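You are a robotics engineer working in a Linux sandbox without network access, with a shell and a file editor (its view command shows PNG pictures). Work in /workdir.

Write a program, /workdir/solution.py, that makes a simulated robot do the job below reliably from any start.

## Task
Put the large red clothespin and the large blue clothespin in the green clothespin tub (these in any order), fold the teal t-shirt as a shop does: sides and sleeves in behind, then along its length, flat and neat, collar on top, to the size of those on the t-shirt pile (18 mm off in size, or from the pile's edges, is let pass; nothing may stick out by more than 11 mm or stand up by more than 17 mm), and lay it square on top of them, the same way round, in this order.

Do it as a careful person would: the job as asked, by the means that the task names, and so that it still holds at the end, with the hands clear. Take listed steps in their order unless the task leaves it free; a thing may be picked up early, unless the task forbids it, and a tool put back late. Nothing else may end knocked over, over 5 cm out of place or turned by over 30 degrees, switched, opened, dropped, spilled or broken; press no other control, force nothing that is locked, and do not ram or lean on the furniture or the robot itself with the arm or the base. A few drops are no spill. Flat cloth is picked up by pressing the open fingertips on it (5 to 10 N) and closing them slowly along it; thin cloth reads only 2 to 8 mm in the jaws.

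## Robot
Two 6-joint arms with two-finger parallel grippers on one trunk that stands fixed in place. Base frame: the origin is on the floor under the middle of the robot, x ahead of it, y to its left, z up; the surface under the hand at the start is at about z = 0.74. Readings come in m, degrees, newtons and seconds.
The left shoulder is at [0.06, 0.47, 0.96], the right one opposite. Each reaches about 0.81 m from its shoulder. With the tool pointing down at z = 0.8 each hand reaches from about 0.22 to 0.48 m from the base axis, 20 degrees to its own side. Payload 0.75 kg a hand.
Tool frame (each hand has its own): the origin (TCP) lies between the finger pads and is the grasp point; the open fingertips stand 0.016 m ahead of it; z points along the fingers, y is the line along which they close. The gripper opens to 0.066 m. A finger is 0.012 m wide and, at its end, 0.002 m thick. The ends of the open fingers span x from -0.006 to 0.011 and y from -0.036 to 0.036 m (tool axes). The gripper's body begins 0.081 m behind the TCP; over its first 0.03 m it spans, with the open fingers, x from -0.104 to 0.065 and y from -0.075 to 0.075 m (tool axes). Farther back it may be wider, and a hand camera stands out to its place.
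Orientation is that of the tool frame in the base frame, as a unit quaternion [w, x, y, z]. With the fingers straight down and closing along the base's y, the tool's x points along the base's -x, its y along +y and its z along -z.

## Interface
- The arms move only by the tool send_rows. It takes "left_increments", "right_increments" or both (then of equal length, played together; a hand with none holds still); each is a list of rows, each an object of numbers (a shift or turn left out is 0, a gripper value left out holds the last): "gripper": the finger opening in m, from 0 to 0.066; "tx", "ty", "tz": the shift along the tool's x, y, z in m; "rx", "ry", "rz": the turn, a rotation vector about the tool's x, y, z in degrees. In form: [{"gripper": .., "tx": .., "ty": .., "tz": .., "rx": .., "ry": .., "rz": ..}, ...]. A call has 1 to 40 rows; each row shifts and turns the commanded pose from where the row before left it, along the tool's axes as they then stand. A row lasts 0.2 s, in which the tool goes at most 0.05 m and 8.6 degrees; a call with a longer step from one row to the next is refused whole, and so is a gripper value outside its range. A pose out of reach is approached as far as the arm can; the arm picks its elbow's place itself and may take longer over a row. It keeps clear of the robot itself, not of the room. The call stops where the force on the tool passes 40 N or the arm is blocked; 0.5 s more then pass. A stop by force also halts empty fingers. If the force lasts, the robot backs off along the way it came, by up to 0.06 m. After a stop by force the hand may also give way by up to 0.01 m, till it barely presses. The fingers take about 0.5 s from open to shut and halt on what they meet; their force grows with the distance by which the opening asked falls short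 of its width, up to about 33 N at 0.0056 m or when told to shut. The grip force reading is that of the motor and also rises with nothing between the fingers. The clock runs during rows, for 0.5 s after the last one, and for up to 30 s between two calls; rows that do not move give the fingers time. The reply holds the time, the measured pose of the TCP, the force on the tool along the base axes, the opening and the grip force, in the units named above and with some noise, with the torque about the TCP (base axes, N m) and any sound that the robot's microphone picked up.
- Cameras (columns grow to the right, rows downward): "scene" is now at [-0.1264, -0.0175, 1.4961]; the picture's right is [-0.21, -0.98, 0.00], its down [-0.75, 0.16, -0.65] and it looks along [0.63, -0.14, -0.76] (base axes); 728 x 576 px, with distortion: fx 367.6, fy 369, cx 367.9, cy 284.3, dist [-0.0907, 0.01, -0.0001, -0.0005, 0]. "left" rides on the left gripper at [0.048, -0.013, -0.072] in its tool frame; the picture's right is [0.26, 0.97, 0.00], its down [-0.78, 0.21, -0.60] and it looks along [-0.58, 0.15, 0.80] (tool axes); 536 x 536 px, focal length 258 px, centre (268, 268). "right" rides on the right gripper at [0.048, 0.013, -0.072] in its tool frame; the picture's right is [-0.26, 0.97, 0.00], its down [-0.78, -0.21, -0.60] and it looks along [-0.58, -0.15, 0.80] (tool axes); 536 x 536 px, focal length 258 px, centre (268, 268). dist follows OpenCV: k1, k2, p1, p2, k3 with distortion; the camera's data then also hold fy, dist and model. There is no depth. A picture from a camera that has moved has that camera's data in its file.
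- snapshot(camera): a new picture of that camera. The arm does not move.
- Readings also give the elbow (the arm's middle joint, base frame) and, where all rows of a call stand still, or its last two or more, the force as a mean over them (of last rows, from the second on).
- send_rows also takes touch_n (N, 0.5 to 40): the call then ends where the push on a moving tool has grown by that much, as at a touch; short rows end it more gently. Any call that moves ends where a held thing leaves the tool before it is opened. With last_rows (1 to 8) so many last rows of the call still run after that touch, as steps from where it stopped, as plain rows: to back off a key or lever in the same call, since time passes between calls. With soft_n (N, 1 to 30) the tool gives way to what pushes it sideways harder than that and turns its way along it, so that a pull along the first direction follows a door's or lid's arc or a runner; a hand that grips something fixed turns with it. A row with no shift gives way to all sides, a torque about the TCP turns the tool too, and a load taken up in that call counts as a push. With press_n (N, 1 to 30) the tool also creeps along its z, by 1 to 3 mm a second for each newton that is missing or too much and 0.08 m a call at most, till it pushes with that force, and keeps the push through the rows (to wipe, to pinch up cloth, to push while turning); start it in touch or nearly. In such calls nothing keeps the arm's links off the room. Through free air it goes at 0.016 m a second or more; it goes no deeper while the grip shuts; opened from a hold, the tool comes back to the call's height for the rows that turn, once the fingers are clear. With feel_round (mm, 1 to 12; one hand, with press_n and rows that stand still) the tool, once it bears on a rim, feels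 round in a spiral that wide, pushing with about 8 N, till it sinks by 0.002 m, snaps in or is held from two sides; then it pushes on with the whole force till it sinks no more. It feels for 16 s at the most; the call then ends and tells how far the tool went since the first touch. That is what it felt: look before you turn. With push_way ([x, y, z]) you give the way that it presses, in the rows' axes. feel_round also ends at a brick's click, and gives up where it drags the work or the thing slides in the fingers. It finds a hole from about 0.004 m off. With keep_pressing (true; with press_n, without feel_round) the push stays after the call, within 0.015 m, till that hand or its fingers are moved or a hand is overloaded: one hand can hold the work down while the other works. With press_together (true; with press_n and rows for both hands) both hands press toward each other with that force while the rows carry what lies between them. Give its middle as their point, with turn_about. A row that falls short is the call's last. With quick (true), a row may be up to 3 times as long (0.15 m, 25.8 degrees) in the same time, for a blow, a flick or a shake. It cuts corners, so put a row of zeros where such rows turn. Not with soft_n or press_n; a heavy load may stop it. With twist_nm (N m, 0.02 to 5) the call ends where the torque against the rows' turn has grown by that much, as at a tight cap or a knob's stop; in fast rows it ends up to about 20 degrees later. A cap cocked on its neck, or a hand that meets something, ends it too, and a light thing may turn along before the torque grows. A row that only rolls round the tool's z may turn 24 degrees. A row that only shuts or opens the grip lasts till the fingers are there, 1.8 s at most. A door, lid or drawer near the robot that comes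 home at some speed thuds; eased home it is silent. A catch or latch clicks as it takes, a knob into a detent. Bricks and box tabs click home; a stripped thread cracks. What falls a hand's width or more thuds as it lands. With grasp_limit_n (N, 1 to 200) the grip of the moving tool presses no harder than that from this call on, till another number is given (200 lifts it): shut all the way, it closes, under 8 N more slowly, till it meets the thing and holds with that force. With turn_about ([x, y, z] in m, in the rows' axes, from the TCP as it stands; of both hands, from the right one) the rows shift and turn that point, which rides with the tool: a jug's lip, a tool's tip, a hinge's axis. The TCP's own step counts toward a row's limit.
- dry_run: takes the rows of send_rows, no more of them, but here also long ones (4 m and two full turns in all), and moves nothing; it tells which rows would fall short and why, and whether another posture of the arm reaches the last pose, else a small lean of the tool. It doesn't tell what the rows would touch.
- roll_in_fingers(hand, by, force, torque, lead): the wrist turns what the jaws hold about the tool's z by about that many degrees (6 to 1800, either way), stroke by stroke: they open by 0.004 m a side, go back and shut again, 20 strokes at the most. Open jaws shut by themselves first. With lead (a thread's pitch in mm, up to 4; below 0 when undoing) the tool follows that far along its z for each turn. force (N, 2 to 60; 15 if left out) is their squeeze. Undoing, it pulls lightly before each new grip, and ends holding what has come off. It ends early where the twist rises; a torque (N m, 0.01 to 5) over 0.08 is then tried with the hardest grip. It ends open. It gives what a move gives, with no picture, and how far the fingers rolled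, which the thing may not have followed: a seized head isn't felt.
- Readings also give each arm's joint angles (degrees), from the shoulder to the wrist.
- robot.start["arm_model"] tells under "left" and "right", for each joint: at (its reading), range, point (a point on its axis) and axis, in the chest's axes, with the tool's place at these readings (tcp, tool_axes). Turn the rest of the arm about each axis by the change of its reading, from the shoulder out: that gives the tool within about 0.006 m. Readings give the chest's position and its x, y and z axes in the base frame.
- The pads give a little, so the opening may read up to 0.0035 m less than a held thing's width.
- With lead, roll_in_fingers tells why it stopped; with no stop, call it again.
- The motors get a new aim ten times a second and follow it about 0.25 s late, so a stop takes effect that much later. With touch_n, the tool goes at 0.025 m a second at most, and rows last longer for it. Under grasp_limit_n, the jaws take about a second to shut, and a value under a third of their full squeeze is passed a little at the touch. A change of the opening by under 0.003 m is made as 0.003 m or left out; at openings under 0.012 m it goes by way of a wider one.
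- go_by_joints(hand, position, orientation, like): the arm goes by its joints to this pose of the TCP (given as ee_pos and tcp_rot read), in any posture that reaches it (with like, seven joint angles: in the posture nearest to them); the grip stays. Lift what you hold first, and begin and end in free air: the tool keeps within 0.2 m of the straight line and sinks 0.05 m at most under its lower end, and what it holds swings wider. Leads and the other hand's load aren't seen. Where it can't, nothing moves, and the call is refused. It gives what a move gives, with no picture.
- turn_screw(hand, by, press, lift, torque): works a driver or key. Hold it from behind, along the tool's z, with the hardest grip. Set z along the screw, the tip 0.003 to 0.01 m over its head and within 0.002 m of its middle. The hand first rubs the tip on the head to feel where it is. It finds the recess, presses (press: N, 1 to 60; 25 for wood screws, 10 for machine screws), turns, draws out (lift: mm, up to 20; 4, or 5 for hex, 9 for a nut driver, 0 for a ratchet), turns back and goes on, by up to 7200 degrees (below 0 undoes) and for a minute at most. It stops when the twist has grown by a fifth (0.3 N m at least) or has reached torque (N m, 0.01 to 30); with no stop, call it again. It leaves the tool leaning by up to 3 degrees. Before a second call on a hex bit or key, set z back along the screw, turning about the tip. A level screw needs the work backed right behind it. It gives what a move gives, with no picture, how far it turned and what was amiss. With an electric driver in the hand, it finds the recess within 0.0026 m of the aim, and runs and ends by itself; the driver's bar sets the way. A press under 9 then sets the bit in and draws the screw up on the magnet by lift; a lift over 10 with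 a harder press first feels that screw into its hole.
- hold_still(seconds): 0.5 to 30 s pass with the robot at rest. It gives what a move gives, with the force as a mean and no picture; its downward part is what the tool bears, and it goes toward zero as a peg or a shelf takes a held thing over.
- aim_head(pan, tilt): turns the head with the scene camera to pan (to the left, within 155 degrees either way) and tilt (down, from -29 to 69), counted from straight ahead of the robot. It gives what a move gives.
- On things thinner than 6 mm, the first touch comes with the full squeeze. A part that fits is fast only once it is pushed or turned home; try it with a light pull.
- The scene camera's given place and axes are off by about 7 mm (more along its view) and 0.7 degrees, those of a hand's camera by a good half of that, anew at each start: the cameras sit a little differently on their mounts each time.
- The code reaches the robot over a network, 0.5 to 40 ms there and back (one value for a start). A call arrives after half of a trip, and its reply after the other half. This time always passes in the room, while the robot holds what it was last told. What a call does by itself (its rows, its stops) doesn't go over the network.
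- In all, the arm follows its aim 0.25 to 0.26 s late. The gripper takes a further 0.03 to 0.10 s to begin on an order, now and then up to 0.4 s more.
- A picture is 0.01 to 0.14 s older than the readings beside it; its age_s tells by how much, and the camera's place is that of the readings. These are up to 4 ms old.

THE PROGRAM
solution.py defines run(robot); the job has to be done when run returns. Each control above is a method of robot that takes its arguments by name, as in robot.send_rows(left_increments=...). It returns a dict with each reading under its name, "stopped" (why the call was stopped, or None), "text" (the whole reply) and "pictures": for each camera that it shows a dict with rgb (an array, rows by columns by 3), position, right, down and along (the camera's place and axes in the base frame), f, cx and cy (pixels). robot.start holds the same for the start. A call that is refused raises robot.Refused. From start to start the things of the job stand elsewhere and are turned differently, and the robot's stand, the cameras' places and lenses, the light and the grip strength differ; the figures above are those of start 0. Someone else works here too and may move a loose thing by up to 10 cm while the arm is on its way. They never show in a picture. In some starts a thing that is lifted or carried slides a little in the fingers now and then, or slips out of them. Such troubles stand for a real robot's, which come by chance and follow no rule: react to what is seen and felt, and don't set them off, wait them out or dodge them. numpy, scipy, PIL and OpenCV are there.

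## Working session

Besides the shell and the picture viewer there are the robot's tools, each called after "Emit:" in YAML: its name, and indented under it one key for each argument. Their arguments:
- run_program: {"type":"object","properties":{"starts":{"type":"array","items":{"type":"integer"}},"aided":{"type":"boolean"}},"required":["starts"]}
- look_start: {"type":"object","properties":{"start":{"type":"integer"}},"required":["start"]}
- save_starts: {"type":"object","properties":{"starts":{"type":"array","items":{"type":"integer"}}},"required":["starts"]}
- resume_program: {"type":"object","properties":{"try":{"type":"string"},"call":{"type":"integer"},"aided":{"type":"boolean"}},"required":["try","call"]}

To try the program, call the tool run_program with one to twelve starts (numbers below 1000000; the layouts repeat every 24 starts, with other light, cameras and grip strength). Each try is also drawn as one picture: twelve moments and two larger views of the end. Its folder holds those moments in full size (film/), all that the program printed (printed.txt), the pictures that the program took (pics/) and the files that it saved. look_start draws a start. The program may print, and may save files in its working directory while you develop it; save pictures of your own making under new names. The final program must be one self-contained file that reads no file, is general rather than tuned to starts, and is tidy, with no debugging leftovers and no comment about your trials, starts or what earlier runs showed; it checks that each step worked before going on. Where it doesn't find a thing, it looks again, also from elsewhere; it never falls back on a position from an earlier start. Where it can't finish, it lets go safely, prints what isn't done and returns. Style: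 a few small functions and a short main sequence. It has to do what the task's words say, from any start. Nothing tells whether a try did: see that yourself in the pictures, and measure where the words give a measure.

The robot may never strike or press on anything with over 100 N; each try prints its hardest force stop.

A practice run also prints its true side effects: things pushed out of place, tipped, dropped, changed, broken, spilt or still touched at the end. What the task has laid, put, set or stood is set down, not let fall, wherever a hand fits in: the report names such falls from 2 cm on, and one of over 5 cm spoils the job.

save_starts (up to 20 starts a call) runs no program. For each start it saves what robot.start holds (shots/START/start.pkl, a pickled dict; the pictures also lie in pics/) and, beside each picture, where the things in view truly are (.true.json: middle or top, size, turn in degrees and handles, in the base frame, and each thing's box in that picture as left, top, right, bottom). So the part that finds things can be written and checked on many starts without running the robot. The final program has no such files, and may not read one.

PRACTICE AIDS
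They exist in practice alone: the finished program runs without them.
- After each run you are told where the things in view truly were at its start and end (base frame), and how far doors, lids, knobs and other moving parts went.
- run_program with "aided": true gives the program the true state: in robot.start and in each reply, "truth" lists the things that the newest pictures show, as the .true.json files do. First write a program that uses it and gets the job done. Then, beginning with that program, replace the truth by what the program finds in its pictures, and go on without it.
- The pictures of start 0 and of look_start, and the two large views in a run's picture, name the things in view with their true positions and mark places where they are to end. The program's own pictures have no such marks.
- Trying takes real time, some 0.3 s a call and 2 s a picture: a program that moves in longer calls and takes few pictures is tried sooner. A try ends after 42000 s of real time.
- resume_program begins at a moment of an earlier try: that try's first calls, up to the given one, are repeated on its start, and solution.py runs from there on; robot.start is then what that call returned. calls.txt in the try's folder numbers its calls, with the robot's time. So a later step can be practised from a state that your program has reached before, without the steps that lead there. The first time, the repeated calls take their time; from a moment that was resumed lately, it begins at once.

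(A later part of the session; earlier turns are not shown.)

```bash
cd /workdir; cat src/c_arms.py
```

```text
# ---------------------------------------------------------------- the arms

def leg(poses, opening=None, step=0.045, rows=1):
    """A straight move of hands to their poses; hands that are only named stay where they are."""
    return poses if isinstance(poses, dict) else dict.fromkeys(poses), opening, step, rows


def rows_needed(start, goal, step):
    way = np.linspace(start, goal, 5)
    turn = 4 * max(np.degrees((rot(a).inv() * rot(b)).magnitude()) for a, b in zip(way, way[1:]))
    return int(np.ceil(max(np.linalg.norm((goal - start)[:3]) / step, turn / 8)))


def row(start, goal):
    back = rot(start).inv()
    numbers = *back.apply((goal - start)[:3]), *(back * rot(goal)).as_rotvec(degrees=True)
    return dict(zip(('tx', 'ty', 'tz', 'rx', 'ry', 'rz'), map(float, numbers)))


class Arms:
    """The robot, with the poses that it was last told and what is known of its cameras' errors."""

    def __init__(self, robot):
        self.robot, self.reading, self.errors = robot, robot.start, []
        self.aim = {h: self.pose(h) for h in HANDS}
        pictures = robot.start['pictures']
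        self.white = {camera: white_of(pic['rgb']) for camera, pic in pictures.items()}
        self.mount = {h: mount_error(pictures[h], self.pose(h), self.width(h)) for h in HANDS}

    def pose(self, hand):
        turn = Rot.from_quat(np.roll(self.reading[hand + '_tcp_rot'], -1))
        return pose_from(hand, self.reading[hand + '_ee_pos'], turn)

    def width(self, hand):
        return min(self.reading[hand + '_grip_width'], 0.066)

    def holds(self, hand):
        return 0.0008 < self.width(hand) < 0.02

    def look(self, camera='scene'):
        pic = {**self.robot.snapshot(camera=camera)['pictures'][camera], 'camera': camera, 'white': self.white[camera]}
        if camera == 'scene':
            error = np.median(self.errors[-7:] or [np.zeros(3)], axis=0)
        else:
            error = self.mount[camera] @ [pic['right'], pic['down'], pic['along']]
        return {**pic, 'error': error, 'position': pic['position'] + error}

    def learn(self, pic, off):
        """Notes that a hand found a thing so far from where the picture showed it."""
        if pic['camera'] == 'scene' and np.linalg.norm(off) < 0.035:
            self.errors.append(pic['error'] + off)

    def play(self, *legs):
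        """Plays the legs one after the other; a leg that is out of reach is followed as far as it goes."""
        rows = {h: [] for h in HANDS if any(h in poses for poses, *_ in legs)}
        widths, ends_at = {h: self.width(h) for h in rows}, [0]
        for poses, opening, step, count in legs:
            goals = {h: self.aim[h] if poses.get(h) is None else poses[h] for h in rows}
            count = max(count, *(rows_needed(self.aim[h], goals[h], step) for h in rows))
            for h in rows:
                way = np.linspace(self.aim[h], goals[h], count + 1)
                rows[h] += map(row, way, way[1:])
                if h in poses and opening is not None and abs(opening - widths[h]) > 0.001:
                    for one, width in zip(rows[h][-count:], np.linspace(widths[h], opening, count + 1)[1:]):
                        one['gripper'] = widths[h] = float(width)
            self.aim.update(goals)
            ends_at.append(ends_at[-1] + count)
        for first in range(0, ends_at[-1], 40):
            try:
                self.reading = self.robot.send_rows(**{h + '_increments': rows[h][first:first + 40] for h in rows})
            except self.robot.Refused as refusal:
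                self.reading = {**self.reading, 'stopped': f'refused: {refusal}'}
            short = re.search(r'out of reach.*?row (\d+)', self.reading['text'])
            if short or self.reading['stopped']:
                self.aim.update({h: self.pose(h) for h in rows})
                need(not self.reading['stopped'], self.reading['stopped'])
                played = np.searchsorted(ends_at, first + int(short[1]))
                return self.play(leg(list(legs[played - 1][0]), legs[played - 1][1]), *legs[played:])


def raised(poses, by):
    return {h: moved(h, pose, UP * by) for h, pose in poses.items()}


def park(arms, hands=HANDS):
    arms.play(leg(raised({h: arms.aim[h] for h in hands}, 0.07)),
              leg({h: pose_at([0.33, 0.5 * SIDE[h], 1.0], 0) for h in hands}))


def let_go(arms, opening=0.035, hands=HANDS):
    arms.play(leg({h: shifted(arms.aim[h], UP * 0.003) for h in hands}, opening, rows=2))
    park(arms, hands)


def dangle(arms, hand, *way):
    """Leads the cloth that hangs from one hand through these points."""
    yaw = near_angle(arms.aim[hand][3], -40 * SIDE[hand], 360)
    arms.play(*(leg({hand: reach(hand, point, yaw, 20)}, rows=2) for point in way))


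def lower_in_heap(arms, hand):
    y = 0.14 + 0.04 * SIDE[hand]
    dangle(arms, hand, [0.44, 0.05, 1.0], [0.45, y, 1.25], [0.45, y, 1.25], [0.45, y, 0.8])


def put_down(arms):
    """After a miss: lowers whatever is still held, lets go and clears the view."""
    holding = [h for h in HANDS if arms.holds(h)]
    with suppress(Miss):
        if len(holding) == 1 and arms.aim[holding[0]][2] > 0.87:
            let_go(arms, hands=[OTHER[holding[0]]])
            lower_in_heap(arms, holding[0])
        if holding:
            arms.play(leg({h: moved(h, arms.aim[h], UP * min(0, 0.765 - arms.aim[h][2])) for h in holding}, step=0.02))
    with suppress(Miss):
        let_go(arms)


def attempt(arms, tries, step, *args):
    for tries_left in reversed(range(tries)):
        try:
            return step(arms, *args)
        except Miss:
            put_down(arms)
            if not tries_left:
                raise


# ---------------------------------------------------------------- clothespins and tub

def find(arms, colour, site):
    """A picture that shows a rigid thing, and its place; the hands' cameras help where the head's does not see it."""
    for camera in ('scene', *HANDS):
        if camera in HANDS:
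            arms.play(leg({camera: reach(camera, [0.42, 0.22 * SIDE[camera], 1.05], 0)}))
        pic = arms.look(camera)
        if camera in HANDS:
            park(arms, [camera])
        place = locate(pic, colour, GRID[:, GRID[0, :, 1] < site.left])
        if place:
            return pic, place
    raise Miss(f'nothing {colour} is seen')


def take(arms, pose, lift, thinnest):
    poses = {'left': shifted(pose, at(arms.aim['left'] - arms.pose('left'), 0) * 0.5)}
    arms.play(leg(raised(poses, 0.03)), leg(poses, step=0.015), leg(['left'], 0.0), leg(raised(poses, lift), step=0.03))
    need(thinnest < arms.width('left') < 0.022, 'the grip is empty')


def take_pin(arms, site, colour):
    """Comes down on a clothespin, looking at it again from two heights, and lifts it."""
    def on_pin(middle, yaw):
        return reach('left', at(middle, 0.757), near_angle(yaw, radial('left', middle)))

    pic, seen = find(arms, colour, site)
    pin = seen
    for height in (0.09, 0.035):
        poses = {'left': on_pin(*pin)}
        arms.play(leg(raised(poses, 0.09), 0.045), leg(raised(poses, height)))
        pin = locate(arms.look('left'), colour, pin[0] + square(90, CELL))
        need(pin, f'the {colour} clothespin is not where it was seen')
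    arms.learn(pic, pin[0] - seen[0])
    take(arms, on_pin(*pin), 0.075, 0.01)


def over_tub(arms, site, tub, pose_for, opening=None):
    """Brings the left hand over the tub and follows it if it has been moved meanwhile."""
    arms.play(leg(raised({'left': pose_for(*tub)}, 0.07), opening))
    for _ in range(4):
        before, tub = tub, locate(arms.look(), 'green', tub[0] + square(100, CELL), 0.3)
        if tub is None:
            arms.play(leg({'left': reach('left', [0.32, site.left - 0.08, 0.85])}))
            tub = find(arms, 'green', site)[1]
        arms.play(leg(raised({'left': pose_for(*tub)}, 0.07)))
        if apart(before[0], tub[0]) < 0.025 and abs(near_angle(before[1] - tub[1], 0)) < 15:
            return tub
    raise Miss('the tub is not where it was seen')


def stow_pin(arms, site, colour, aside):
    def in_lane(middle, yaw):
        yaw = near_angle(yaw, radial('left', middle))
        pose = reach('left', at(middle + unit(yaw + 90) * aside, 0.759), yaw)
        return moved('left', pose, at(pose[4:], 0) * 0.0002)

    pic, tub = find(arms, 'green', site)
    if in_tub(pic, tub, colour):
        return
    take_pin(arms, site, colour)
    tub = over_tub(arms, site, tub, in_lane)
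    need(arms.holds('left'), f'the {colour} clothespin slipped out')
    poses = {'left': shifted(in_lane(*tub), at(arms.aim['left'] - arms.pose('left'), 0) * 0.5)}
    arms.play(leg(raised(poses, 0.06)), leg(poses, step=0.02), leg(['left'], rows=3), leg(['left'], 0.025, rows=2),
              leg(raised(poses, 0.09)))
    need(in_tub(arms.look('left'), tub, colour), f'the {colour} clothespin is not in the tub')
    park(arms, ['left'])


def carry_tub(arms, site, goal):
    """Carries the tub by its nearer long wall, just clear of the table."""
    def on_wall(middle, yaw):
        way = radial('left', (middle + goal) / 2)
        wall = middle - unit(near_angle(yaw + 90, way)) * 0.048
        pose = moved('left', reach('left', at(wall, 0.777), near_angle(yaw, way)), goal - middle)
        return shifted(pose, middle - goal)

    tub = over_tub(arms, site, find(arms, 'green', site)[1], on_wall, 0.05)
    take(arms, on_wall(*tub), 0.015, 0.0008)
    poses = {'left': shifted(on_wall(*tub), goal - tub[0])}
    arms.play(leg(raised(poses, 0.015), step=0.03), leg(poses))
    let_go(arms, hands=['left'])
    need(apart(find(arms, 'green', site)[1][0], goal) < 0.035, 'the tub is not where it should be')
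```

```bash
cd /workdir; sed -n 1,330p src/d_shirt.py
```

```text
# ---------------------------------------------------------------- pinching cloth

def on_cloth(hand, point, yaw=None):
    """The fingertips on a point of the table, leaning if they can so that both touch it."""
    way = radial(hand, point)
    if yaw is not None and abs(near_angle(yaw, way) - way) < 40:
        way = near_angle(yaw, way)
    pose = reach(hand, point + UP * (TABLE + 0.012), yaw, toward=way)
    return shifted(pose, point + UP * TABLE - tips(pose))


def sunk(poses, opening, depth):
    """The poses with their lower fingertips this far below what they stand on."""
    return {h: landed(pose, opening, tips(pose)[2] - depth) for h, pose in poses.items()}


def pressed(poses, opening, depth, slant):
    """Sunk poses that allow for the arm: it is stiffer near its shoulder, and pressing makes the fingertips creep away from it."""
    def press(hand, pose):
        down = depth * min(1, apart(pose, SHOULDER[hand]) / 0.46) ** 1.5
        return landed(shifted(pose, -unit(radial(hand, pose)) * slant * down), opening, tips(pose)[2] - down)

    return {h: press(h, pose) for h, pose in poses.items()}


def hover(arms, poses, opening):
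    """Holds the open hands just over the cloth and corrects their poses for what the arms lag."""
    low = sunk(poses, opening, 0)
    arms.play(leg(raised(low, 0.075), opening), leg(raised(low, 0.027)))
    return {h: moved(h, pose, (arms.aim[h] - arms.pose(h))[:3] * [0.6, 0.6, 0.8]) for h, pose in poses.items()}


def nip(arms, poses, opening, least, slant=0.0):
    """Presses the open fingertips on the cloth and closes them slowly along it, harder where they catch too little."""
    hands = list(poses)
    for depth in (0.012, 0.018, 0.025):
        arms.play(leg(sunk(poses, opening, -0.015), opening), leg(sunk(poses, opening, -0.003)),
                  leg(pressed(poses, opening, depth - 0.003, slant), step=0.016),
                  leg(pressed(poses, 0.014, depth + 0.003, slant), 0.014, rows=3), leg(pressed(poses, 0, depth, slant), 0.0))
        poses = {h: pose for h, pose in poses.items() if arms.width(h) < least}
        if not poses or depth > 0.02:
            break
        opening = min(opening + 0.007, 0.066)
        arms.play(leg(sunk(poses, 0, 0), 0.03, rows=2), leg(sunk(poses, opening, -0.03), opening))
    need(all(map(arms.holds, hands)), 'the fingers caught no cloth')


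def within_reach(hand, point, scene):
    """The point, or else the nearest one on the cloth's edge that the hand can reach."""
    outline = cloth(scene, TABLE + 0.004 + point[2]) + UP * point[2]
    points = np.vstack([point, inward(outline, outline, 0.012)])
    points = points[(apart(points.T, SHOULDER[hand]) < 0.715) & (points[:, 0] > 0.275)]
    need(len(points), 'the t-shirt is out of reach')
    return points[apart(points.T, point).argmin()]


def pinch(arms, scene, points, yaws=None, least=0.0015):
    """Takes the cloth at these points, which each hand looks for again from close by."""
    points = {h: within_reach(h, point, scene) for h, point in points.items()}
    need(len(points) == 1 or apart(*points.values()) > 0.16 and points['left'][1] > points['right'][1] - 0.18, 'the hands would meet')
    poses = hover(arms, {h: on_cloth(h, point, yaws and yaws[h]) for h, point in points.items()}, 0.042)
    for hand, point in points.items():
        off = offset(scene, arms.look(hand), point + UP * (TABLE + 0.006), 'teal')
        arms.learn(scene, off)
        poses[hand] = tips_over(moved(hand, poses[hand], off), tips(poses[hand]) + off)
    nip(arms, poses, 0.042, least)
    return {h: at(tips(pose), 0) for h, pose in poses.items()}


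def carry(arms, *legs):
    arms.play(*legs)
    need(all(map(arms.holds, HANDS)), 'the t-shirt slipped out')


# ---------------------------------------------------------------- laying the shirt out

def lay_toward(arms, site):
    """Lifts the shirt between both hands and lays it down toward the robot."""
    left, right = (at(tips(arms.aim[h]), 0) for h in HANDS)
    span, angle, yaws = apart(left, right), near_angle(heading(left - right), 90, 360), {h: arms.aim[h][3] for h in HANDS}

    def hold(point, z, part=1.0, lean=0):
        turn = (92 - angle) * part
        return leg(pair(point, span, angle + turn, z, {h: yaws[h] + turn / 2 for h in HANDS}, lean), step=0.04)

    carry(arms, hold((left + right) / 2, 0.9, 0.1), hold([0.48, site.y + 0.06], 1.15, 0.55, 20),
          hold([0.68, site.y], 1.2, lean=20), leg(HANDS, rows=2),
          *(hold([site.near + x, site.y], z) for x, z in ((0.36, 1.1), (0.18, 0.91), (0.04, 0.79), (0, 0.768))))
    let_go(arms)


def take_trailing(arms, holder, angle):
    """Draws the shirt out with one hand and takes the tip that trails with the other."""
    way = ((0.44, 0.05, 1.0), (0.42, -0.07, 1.28), (0.42, -0.07, 1.28), (0.4, 0.17, 1.07), (0.38, 0.38, 0.86))
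    dangle(arms, holder, *([x, y * SIDE[holder], z] for x, y, z in way))
    scene = arms.look()
    outline = cloth(scene)
    pinch(arms, scene, {OTHER[holder]: inward(tip(outline, angle), outline, 0.012)})


def drag(arms, scene, hand, point, to):
    pinch(arms, scene, {hand: point})
    arms.play(leg(raised({hand: arms.aim[hand]}, 0.04)), leg({hand: reach(hand, at(to, 0.775), arms.aim[hand][3])}, step=0.03))
    let_go(arms, hands=[hand])


def spread(arms, site, scene, outline):
    """Draws a heap out by a tip, takes the tip that trails and lays the shirt down between the two."""
    twice, site.handled = site.handled, True
    first = inward(tip(outline, 85), outline, 0.016)
    if apart(first, SHOULDER['left']) > 0.695:
        drag(arms, scene, 'right', first, [0.45, 0.08])
        scene = arms.look()
        outline = cloth(scene)
        first = inward(tip(outline, 85), outline, 0.016)
    pinch(arms, scene, {'left': first}, {'left': heading(first - outline.mean(0)) - 105})
    holder, angle = 'left', -50
    if twice:
        take_trailing(arms, 'left', -90)
        arms.play(leg({'left': moved('left', arms.aim['left'], -UP * 0.09)}))
        let_go(arms, hands=['left'])
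        holder, angle = 'right', 90
    for tries_left in (2, 1, 0):
        try:
            take_trailing(arms, holder, angle)
            return lay_toward(arms, site)
        except Miss:
            if not (tries_left and arms.holds(holder)):
                raise
            let_go(arms, hands=[OTHER[holder]])


def turn_over(arms, site, scene, outline):
    """Lays a shirt that is spread askew down anew, by its far tip and the end that lies farther from it."""
    far = tip(outline, 0)
    end = max(tip(outline, 90), tip(outline, -90), key=lambda point: apart(point, far))
    points = sorted((inward(point, outline, 0.012) for point in (far, end)), key=lambda point: -point[1])
    pinch(arms, scene, dict(zip(HANDS, points)))
    lay_toward(arms, site)


def hem_corners(outline, angle):
    """The hem's corners, shared out so that the hands reach least far."""
    corners = [inward(tip(outline, angle + 180 + aside), outline, 0.008) for aside in (-45, 45)]
    shares = [dict(zip(HANDS, order)) for order in (corners, corners[::-1]) if order[0][1] > order[1][1] - 0.12]
    return min(shares, key=lambda share: max(apart(share[h], SHOULDER[h]) for h in HANDS))


def draw_left(arms, site, scene, outline):
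    """Brings a hem that lies to the right within reach of the left hand."""
    point = inward(tip(outline, 90, 0.03), outline, 0.008)
    drag(arms, scene, 'left', point, [min(point[0], 0.5), min(point[1] + 0.15, site.left - 0.02)])


def lay_by_hem(arms, site, scene, outline, angle):
    """Lets the shirt hang from the hem's corners and lays it down away from the robot."""
    points = pinch(arms, scene, hem_corners(outline, angle))
    span, end = apart(*points.values()), min(site.near + 0.39, 0.685)
    way = ((0.47, 1.0, 20), (0.32, 1.27, 35), (0.2, 1.27, 35), (0.2, 1.27, 35), (0.28, 1.16, 25),
           (end - 0.17, 0.91, 20), (end - 0.04, 0.79, 20), (end, 0.765, 20))
    carry(arms, *(leg(pair([x, site.y * (0.7 - x) / 0.5], span, 90, z, lean=lean), rows=2) for x, z, lean in way))
    let_go(arms)


def draw_up(arms, scene, hem, shoulder, angle):
    """Draws a shoulder that hangs over the table's edge up by the hem; returns a new picture and the shoulder in it."""
    pinch(arms, scene, {'left': hem})
    arms.play(leg({'left': moved('left', arms.aim['left'], unit(angle + 212) * 0.115 + UP * 0.05)}, step=0.025))
    scene = arms.look()
    return scene, shoulder + unit(angle) * (ends(cloth(scene), shoulder, angle, 0)[1] - 0.014)


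def lay_by_side(arms, site, scene, outline, angle, side):
    """Takes one side by hem and shoulder and lays it nearest to the robot, the collar to the right."""
    corner, angle = side_line(outline, angle, side)
    u, v = unit(angle), unit(angle + 90) * side
    neck = collar(outline, corner - v * BODY_WIDTH / 2, angle) if side > 0 else None
    aside = -0.022 if neck is None else (neck - corner) @ v + 0.15
    hem = corner - v * 0.016 + u * (ends(outline, corner, angle, -0.022 * side)[0] + 0.016)
    shoulder = corner + v * (aside - 0.005) + u * (ends(outline, corner, angle, aside * side)[1] - 0.014)
    while apart(hem, SHOULDER['left']) > 0.68 and apart(hem, corner) < 0.08:
        hem = hem + u * 0.003
    need(apart(hem, shoulder) > 0.25, 'the side of the t-shirt is not seen')
    points = {'left': hem}
    if side < 0 and shoulder[0] < site.near - 0.04:
        scene, shoulder = draw_up(arms, scene, points.pop('left'), shoulder + v * 0.012, angle)
    pinch(arms, scene, {**points, 'right': shoulder - u * max(site.near - shoulder[0], 0) * (side < 0)})
    lay_toward(arms, site)


def fold_lines(outline, angle):
    """The frame of a shirt that lies crosswise, taken from its far edge, and its neck (or None)."""
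    corner, angle = side_line(outline, angle, 1)
    origin = corner - unit(angle + 90) * BODY_WIDTH / 2
    return origin, angle, collar(outline, origin, angle)


def next_move(scene, outline, moves):
    """The step and its arguments that bring the shirt nearer to lying flat and crosswise, front up; None if it does."""
    (angle, misfit), size = hem_angle(outline), area(outline)
    if misfit < 0.013 and abs(angle + 90) < 30 and size > 0.11:
        origin, axis, neck = fold_lines(outline, angle)
        straight = size > 0.135 and neck is not None and abs((neck - origin) @ unit(axis + 90)) < 0.04
        if straight and front_rib(scene, neck, axis) > 0.048:
            return None
        if straight or misfit < 0.0095:
            return lay_by_side, angle, 1
    if misfit < 0.008 and abs(angle + 180) < 30 and np.ptp(outline @ unit(angle)) > 0.435:
        return lay_by_side, angle, -1
    if misfit < (0.011 if size > 0.085 else 0.008) and abs(angle + 90) > 30:
        far = unit(angle)[1] > 0.7 and apart(hem_corners(outline, angle)['left'], SHOULDER['left']) > 0.675
        return (draw_left,) if far and draw_left not in moves[-1:] else (lay_by_hem, angle)
    return (turn_over,) if moves and np.ptp(outline[:, 1]) > 0.42 else (spread,)


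def lay_out(arms, site):
    moves = []
    while len(moves) < 18:
        scene = arms.look()
        outline = cloth(scene)
        move = next_move(scene, outline, moves)
        if move is None:
            return scene
        step, *args = (spread,) if moves[-4:] == [move[0]] * 4 else move
        moves.append(step)
        try:
            attempt(arms, 1, step, site, scene, outline, *args)
        except Miss:
            moves.append(step)
    raise Miss('the t-shirt does not come to lie flat')


# ---------------------------------------------------------------- folding

def take_far_fold(arms, scene):
    """Lifts the shirt at hem and shoulder by the line on which its far side is to fold; returns that line's length."""
    outline = cloth(scene)
    origin, angle, neck = fold_lines(outline, hem_angle(outline)[0])
    u, v = unit(angle), unit(angle + 90)
    at_shoulder = FAR_FOLD - 0.003 + (neck - origin) @ v
    points = {'left': origin + v * FAR_FOLD + u * (ends(outline, origin, angle, FAR_FOLD)[0] + 0.014),
              'right': origin + v * at_shoulder + u * (ends(outline, origin, angle, at_shoulder)[1] - 0.017)}
    yaws = {'left': angle, 'right': angle + 180}
    points = pinch(arms, scene, points, yaws, 0.0033)
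    span = apart(*points.values()) + 0.014
    carry(arms, leg(pair(sum(points.values()) / 2 - v * 0.04, span, angle + 180, 0.9, yaws), step=0.035))
    return span


def far_fold_at(site, span, x, z, backs=(0, 0), step=0.03):
    """The held line so far beyond the strip's near edge and above the table."""
    u, v = unit(STRIP_ANGLE), unit(STRIP_ANGLE + 90)
    return leg({h: reach(h, at(site.strip, TABLE + z) + u * along + v * (x + FAR_FOLD - 0.19 - back), STRIP_ANGLE + 90 - 90 * SIDE[h])
                for h, along, back in zip(HANDS, (-0.228, span - 0.228), backs)}, step=step)


def lay_in_z(arms, site, span, wider):
    """Lets the shirt hang from its far fold, drags the near side straight and lays the rest back over it, so that both sides go in behind."""
    def hold(x, z, step, more=wider, backs=(0, SHOULDER_BACK)):
        return far_fold_at(site, span, x + more, z + more, backs, step)

    carry(arms, far_fold_at(site, span, 0.15, 0.2, step=0.04), hold(0.245, 0.41, 0.04, 0), leg(HANDS, rows=2),
          hold(0.21, 0.37, 0.027, 0), hold(0.055, 0.205, 0.028, 0), hold(-0.05, 0.208, 0.027), hold(-0.035, 0.168, 0.027),
          hold(0.074, 0.116, 0.022, backs=(0, 0)), hold(0.13, 0.066, 0.022, backs=(0, 0)),
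          far_fold_at(site, span, 0.19 + 2 * wider, 0.028, step=0.022))


def fold_sides(arms, site, scene):
    span, wider = take_far_fold(arms, scene), STRIP_WIDTH - 0.193
    for _ in range(4):
        lay_in_z(arms, site, span, wider)
        lack = STRIP_WIDTH - np.diff(edges(cloth(arms.look(), TABLE + 0.008), site.strip, STRIP_ANGLE, (-0.04, 0.04))).mean()
        if abs(lack) < 0.005:
            break
        wider = min(wider + np.clip(0.6 * lack, -0.01, 0.01), 0.017)
    let_go(arms, 0.022)


def edges(outline, origin, angle, stations):
    """How far to the left of a line the outline's right and left edges lie, at these distances along it."""
    return np.array([ends(outline, origin + unit(angle) * along, angle + 90, 0) for along in stations])


def strip_of(scene):
    """Outline, direction and cross-fold middle of the shirt with its sides folded in."""
    outline = cloth(scene, TABLE + 0.008)
    corners, angles = zip(*(side_line(outline, STRIP_ANGLE, side, 0.08, 0.36) for side in (1, -1)))
    origin, angle = np.mean(corners, 0), np.mean(angles)
    length = ((outline - origin) @ unit(angle)).max()
    need(length > SHIRT_LENGTH - 0.03 and np.ptp(outline @ unit(angle + 90)) < PILE_WIDTH + 0.018, 'the sides are not folded in')
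    middle = origin + unit(angle) * (length / 2 + 0.005)
    return outline, angle, middle + unit(angle + 90) * (edges(outline, middle, angle, (-0.04, 0.04)).mean() - 0.002)


def across_middle(angle, middle, pitch):
    """Both hands on the strip's cross fold, leaning apart to come close; the right one leans back by this pitch."""
    v = unit(angle + 90)
    for span in np.arange(GRIP_SPAN, 0.14, 0.004):
        poses = {h: straddling(h, at(middle, TABLE) + v * s * span / 2, angle, 38, pitch * (s < 0), (1, 12, 3)) for h, s in SIDE.items()}
        if sum(SIDE[h] * (pose[:3] + rot(pose).apply(GRIPPER_CORNER)) for h, pose in poses.items()) @ v > 0.008:
            break
    return poses


def take_middle(arms, angle, middle):
    """Pinches all layers of the strip. The hands line up by seeing each other, and the stretched right one levels its fingertips."""
    hover(arms, across_middle(angle, middle, PRESS_PITCH), BITE)
    pics = {h: arms.look(h) for h in HANDS}
    left, right = (tips_aside(pics[OTHER[h]], tips(arms.pose(h)), angle, BITE) for h in HANDS)
    ahead = np.clip(0.7 * (left - right), -0.02, 0.02) - 0.003
    poses = hover(arms, across_middle(angle, middle, PRESS_PITCH - horizon_tilt(pics['right'])), BITE)
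    nip(arms, {h: shifted(pose, -unit(angle) * SIDE[h] * ahead / 2) for h, pose in poses.items()}, BITE, 0.0056, 0.65)


class Hang:
    """The strip as it hangs folded in half between the hands."""

    def __init__(self, arms, angle, middle):
        v = unit(angle + 90)
        self.asides = {h: (tips(arms.pose(h)) - middle) @ v for h in HANDS}
        self.outs = {h: -SIDE[h] * np.degrees(np.arcsin(rot(arms.aim[h]).apply(UP) @ v)) for h in HANDS}
        self.roll, self.wider, self.skew = 22, 0.018, -0.006

    def at(self, point, z, angle, pitch=0, roll=1.0, part=1.0, step=0.03):
        """The fold's middle at this point; where the left hand falls short, the right one stays beside it."""
        u, v, poses = unit(angle), unit(angle + 90), {}
        for h, s in SIDE.items():
            off = v * self.asides[h] + (v * self.wider + u * self.skew) * s * part / 2
            poses[h] = straddling(h, at(point, z) + off, angle, self.outs[h] + roll * self.roll, pitch, (1, 1.2, 3))
```

```bash
cd /workdir; sed -n '331,$p' src/d_shirt.py
```

```text
            point = tips(poses[h]) - off
        return leg(poses, step=step)

    def over(self, pile, along, height, pitch, roll=1.0, step=0.022):
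        return self.at(pile[0] + unit(pile[1]) * (along - PILE_LENGTH / 2), PILE_TOP + height, pile[1], pitch, roll, step=step)


def lift_middle(arms, hang, angle, middle, pile):
    turn = pile[1] - angle
    carry(arms, hang.at(middle, 0.82, angle, roll=0, part=0.5, step=0.02),
          hang.at([0.37, middle[1] - 0.03], 0.99, angle + turn * 0.2, 8, 0.1), hang.at([0.41, 0.03], 1.055, angle + turn * 0.55, 15, 0.2),
          hang.at([0.47, -0.06], 1.06, angle + turn * 0.9, 28, 0.6))


def drape(arms, hang, pile):
    """Lets the hanging ends down behind the pile's far edge and draws the fold nearly to its near edge."""
    carry(arms, hang.over(pile, 0.278, 0.272, 38, step=0.035), leg(HANDS, rows=2), hang.over(pile, 0.278, 0.215, 36),
          hang.over(pile, 0.23, 0.195, 32), hang.over(pile, 0.167, 0.15, 26), hang.over(pile, 0.1, 0.088, 19, 0.8),
          hang.over(pile, 0.06, 0.054, 15, 0.6), hang.over(pile, 0.038, 0.038, 14, 0.5, 0.015))


def to_go(arms, hand, middle, yaw):
    """How far a hand's camera sees the held fold from its place over the pile's near edge."""
    u, v, cells = unit(yaw), unit(yaw + 90), square(70, 0.001)[:, 50:91]
    edge = at(middle, PILE_TOP - 0.01) - u * 0.112 + v * 0.06 * SIDE[hand]
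    points = edge + u * cells[..., :1] + v * cells[..., 1:2]
    seen = points[signs(arms.look(hand), points, 'orange') > 0]
    return tips(arms.pose(hand)) @ u - (np.percentile(seen @ u, 0.5) if len(seen) > 30 else edge @ u) - 0.018


def drape_evenly(arms, hang, pile):
    """Drapes the strip again until its far end has spread and lies in the pile's middle."""
    aim = pile
    for drapes in range(1, 5):
        drape(arms, hang, aim)
        sides = edges(cloth(arms.look(), PILE_TOP + 0.014), *pile, (0.05, 0.07, 0.09))
        aside, width = (sides.max() + sides.min()) / 2, np.ptp(sides)
        if drapes == 4 or abs(aside) < 0.006 and width > PILE_WIDTH + (0.01 if drapes == 1 else -0.006):
            return
        hang.skew = np.clip(hang.skew + aside, -0.022, 0.012)
        aim = aim[0] - unit(pile[1] + 90) * np.clip(0.35 * aside, -0.008, 0.008), pile[1]
        carry(arms, hang.over(aim, 0.1, 0.13, 20, 0.8, 0.04), hang.over(aim, 0.18, 0.21, 31, step=0.04))


def lay_on_pile(arms, strip, pile):
    """Lifts the strip, which folds it in half, and draws it over the pile with the hem's half below."""
    _, angle, middle = strip
    take_middle(arms, angle, middle)
    hang = Hang(arms, angle, middle)
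    lift_middle(arms, hang, angle, middle, pile)
    drape_evenly(arms, hang, pile)
    for part, most, down in ((0.8, 0.035, 0.004), (1.0, 0.012, 0.01)):
        pulls = {h: np.clip(part * to_go(arms, h, *pile), -0.003, most) for h in HANDS}
        arms.play(leg({h: moved(h, arms.aim[h], -unit(pile[1]) * pull - UP * down) for h, pull in pulls.items()}, step=0.01))
    leave_fold(arms)
    pat_flat(arms, *pile)
    check_edges(arms, *pile)


def leave_fold(arms):
    arms.play(leg(HANDS, 0.03, rows=3),
              leg({h: moved(h, arms.aim[h], UP * 0.007 - rot(arms.aim[h]).apply(UP) * 0.035) for h in HANDS}, step=0.014))
    park(arms)


def pat_flat(arms, middle, yaw):
    """Presses the fold and then the rest of the folded shirt down with the open fingertips."""
    spots = ((-0.095, -0.045, 0), (-0.095, 0.045, 0), (-0.075, 0, 0), (-0.05, -0.08, 90), (0.04, -0.085, 90),
             (0.04, 0.085, 90), (-0.05, 0.08, 90), (-0.04, 0, 0), (0.02, 0, 0))
    legs = []
    for u, v, turn in spots:
        pose = reach('right', at(middle + unit(yaw) * u + unit(yaw + 90) * v, 0.8), yaw + turn)
        above, down = ({'right': landed(pose, 0.066, PILE_TOP + height)} for height in (0.054, 0.002))
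        legs += [leg(above, 0.066), leg(down, step=0.02), leg(['right']), leg(above)]
    arms.play(leg(raised(legs[0][0], 0.05)), *legs)
    park(arms, ['right'])


def check_edges(arms, middle, yaw):
    outline = cloth(arms.look(), PILE_TOP + 0.014) - middle
    out = np.array([np.percentile(outline @ unit(yaw + turn), 95) for turn in (0, 180, 90, -90)])
    out -= np.repeat([PILE_LENGTH, PILE_WIDTH], 2) / 2
    need(abs(np.r_[out, out[::2] + out[1::2]]).max() < 0.02, 'the t-shirt does not lie square on the pile')


# ---------------------------------------------------------------- the pile

def see_pile(arms):
    """The outline of the pile's top t-shirt."""
    arms.play(leg({'right': reach('right', [0.6, -0.6, 1.12], 0)}))
    scene = arms.look()
    for colour, z in (('orange', PILE_TOP - 0.01), ('teal', PILE_TOP + 0.012)):
        with suppress(Miss):
            outline = cloth(scene, z, colour, GRID[GRID[:, 0, 0] < 0.85][:, GRID[0, :, 1] < 0.05])
            if 0.036 < area(outline) < 0.06:
                return outline
    raise Miss('the t-shirt pile is not seen')


def push_pile(arms, pile, goal, lean, lag):
    """Pushes the pile's side with both fingertips along the arc that ends at the goal; the hand comes down upright, clear of the wall."""
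    (centre, yaw), turn = pile, goal[1] - pile[1]
    chord = (goal[0] - centre) / np.sinc(turn / 360)
    along, across = chord @ unit(yaw + turn / 2), chord @ unit(yaw + turn / 2 + 90)
    side = np.copysign(1, across)
    lever = np.clip((0.008 * np.radians(turn) - side * PILE_WIDTH / 2 * along) / (side * max(abs(across), 0.01)), -0.06, 0.06)

    def at_side(part, gap, height=0.002):
        now, mean = yaw + turn * part, yaw + turn * part / 2
        point = centre + (unit(mean) * along + unit(mean + 90) * across) * part * np.sinc(part * turn / 360)
        point = point + unit(now) * lever - unit(now + 90) * side * (PILE_WIDTH / 2 + gap)
        pose = pose_at(at(point, 0.76), now + 90 * side, lean - 300 * max(gap - 0.006, 0), now + 90 * side)
        pose = moved('right', pose, toward=now)
        opening = min(0.066, 0.007 / (1e-6 + abs(rot(pose).apply([0, 1, 0])[2])))
        pose = landed(tips_over(pose, point), opening, TABLE + 0.002)
        return leg({'right': moved('right', pose, UP * (height - 0.002))}, opening, 0.02 if height < 0.01 else 0.045)

    arms.play(at_side(0, 0.043, 0.12), at_side(0, 0.043), *(at_side(part, 0.012 - (0.012 + lag) * part) for part in np.linspace(0, 1, 8)),
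              at_side(1, 0.037), at_side(1, 0.037, 0.12))


def move_pile(arms, site, goal):
    """The pile goes square to the side that is pushed, so a long way is made of two arcs."""
    lean, lag = (22, 0.011) if site.covered else (15, 0.003)
    for _ in range(7):
        (middle, yaw), stage = site.pile, goal
        way, across = goal[0] - middle, unit(yaw + 90)
        if abs(way @ across) < 0.02:
            return
        if np.linalg.norm(way) > 0.19:
            turned = np.clip(2 * near_angle(heading(way) - 90, 0) - (yaw + goal[1]) / 2, -33, 33)
            stage = middle + unit((yaw + turned) / 2 + 90) * way[1] * 0.55, turned
        with suppress(Miss):
            attempt(arms, 1, push_pile, site.pile, stage, lean, lag)
        site.pile = box(see_pile(arms))
        short = (stage[0] - site.pile[0]) @ across * np.sign(way @ across)
        lag = min(lag + np.clip(short - 0.012, 0, 0.015), 0.035)
    raise Miss('the t-shirt pile does not move')


def put_pile_back(arms, site):
    if site.pile_home:
        move_pile(arms, site, site.pile_home)
        park(arms, ['right'])
        need(apart(site.pile[0], site.pile_home[0]) < 0.045, 'the pile is not where it stood')


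def pull_off(arms, site):
    """Takes a badly laid t-shirt off the pile again."""
    scene = arms.look()
    outline = cloth(scene)
    point = inward(tip(outline, 90), outline, 0.012)
    if apart(point, site.pile[0]) < 0.21:
        point = site.pile[0] + unit(site.pile[1] + 90) * 0.085 + UP * 0.05
    pinch(arms, scene, {'left': point})
    arms.play(leg(raised({'left': arms.aim['left']}, 0.09)))
    lower_in_heap(arms, 'left')
    let_go(arms)
    site.pile, site.covered = box(see_pile(arms)), False


def fold_onto_pile(arms, site):
    """Folds the shirt and lays it on the pile, which is brought within reach of both hands for that."""
    if site.covered:
        attempt(arms, 3, pull_off, site)
    put_pile_back(arms, site)
    fold_sides(arms, site, lay_out(arms, site))
    strip = strip_of(arms.look())
    site.pile = box(see_pile(arms))
    site.pile_home = site.pile_home or site.pile
    move_pile(arms, site, (at([max(0.408, site.near + 0.115), strip[0][:, 1].min() - 0.108], 0), 17))
    site.covered = True
    lay_on_pile(arms, strip, site.pile)


# ---------------------------------------------------------------- the job

class Site:
    """Where on the table the work is done, and what has become of the shirt, the pile and the tub so far."""

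    def __init__(self, arms):
        front, self.left = table_edges(arms.look())
        self.near = max(0.285, front + 0.028)
        self.strip = at([max(0.405, front + 0.165), min(0.132, self.left - 0.26)], 0)
        self.y = np.clip(see_pile(arms)[:, 1].max() + 0.29, 0, 0.06)
        self.handled = self.covered = False
        self.pile = self.pile_home = self.tub_home = None
        park(arms, ['right'])


def stow_pins(arms, site):
    attempt(arms, 4, stow_pin, site, 'red', -0.014)
    attempt(arms, 4, stow_pin, site, 'blue', 0.014)


def clear_room(arms, site):
    site.tub_home = site.tub_home or find(arms, 'green', site)[1]
    aside = min(0.43, site.left - 0.08)
    carry_tub(arms, site, at([0.83 - 0.4 * aside, aside], 0))


def put_tub_back(arms, site):
    if site.tub_home:
        need((signs(arms.look(), at(site.tub_home[0], TABLE) + square(20, CELL), 'teal') > 0).mean() < 0.1, 'the t-shirt lies there')
        carry_tub(arms, site, site.tub_home[0])


def done(arms, what, tries, step, *args):
    """Whether a part of the job worked; if it did not, the hands have let go and that is printed."""
    try:
        return attempt(arms, tries, step, *args) or True
    except Miss as trouble:
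        print(f'Not done: {what} ({trouble})')


def run(robot):
    arms = Arms(robot)
    robot.aim_head(pan=0, tilt=46)
    park(arms)
    site = done(arms, 'any of the job', 2, Site)
    if site and done(arms, 'the clothespins and the t-shirt', 1, stow_pins, site):
        if done(arms, 'the t-shirt', 3, clear_room, site):
            done(arms, 'the t-shirt', 3, fold_onto_pile, site)
        done(arms, 'putting the pile back', 2, put_pile_back, site)
        done(arms, 'putting the tub back', 3, put_tub_back, site)
```

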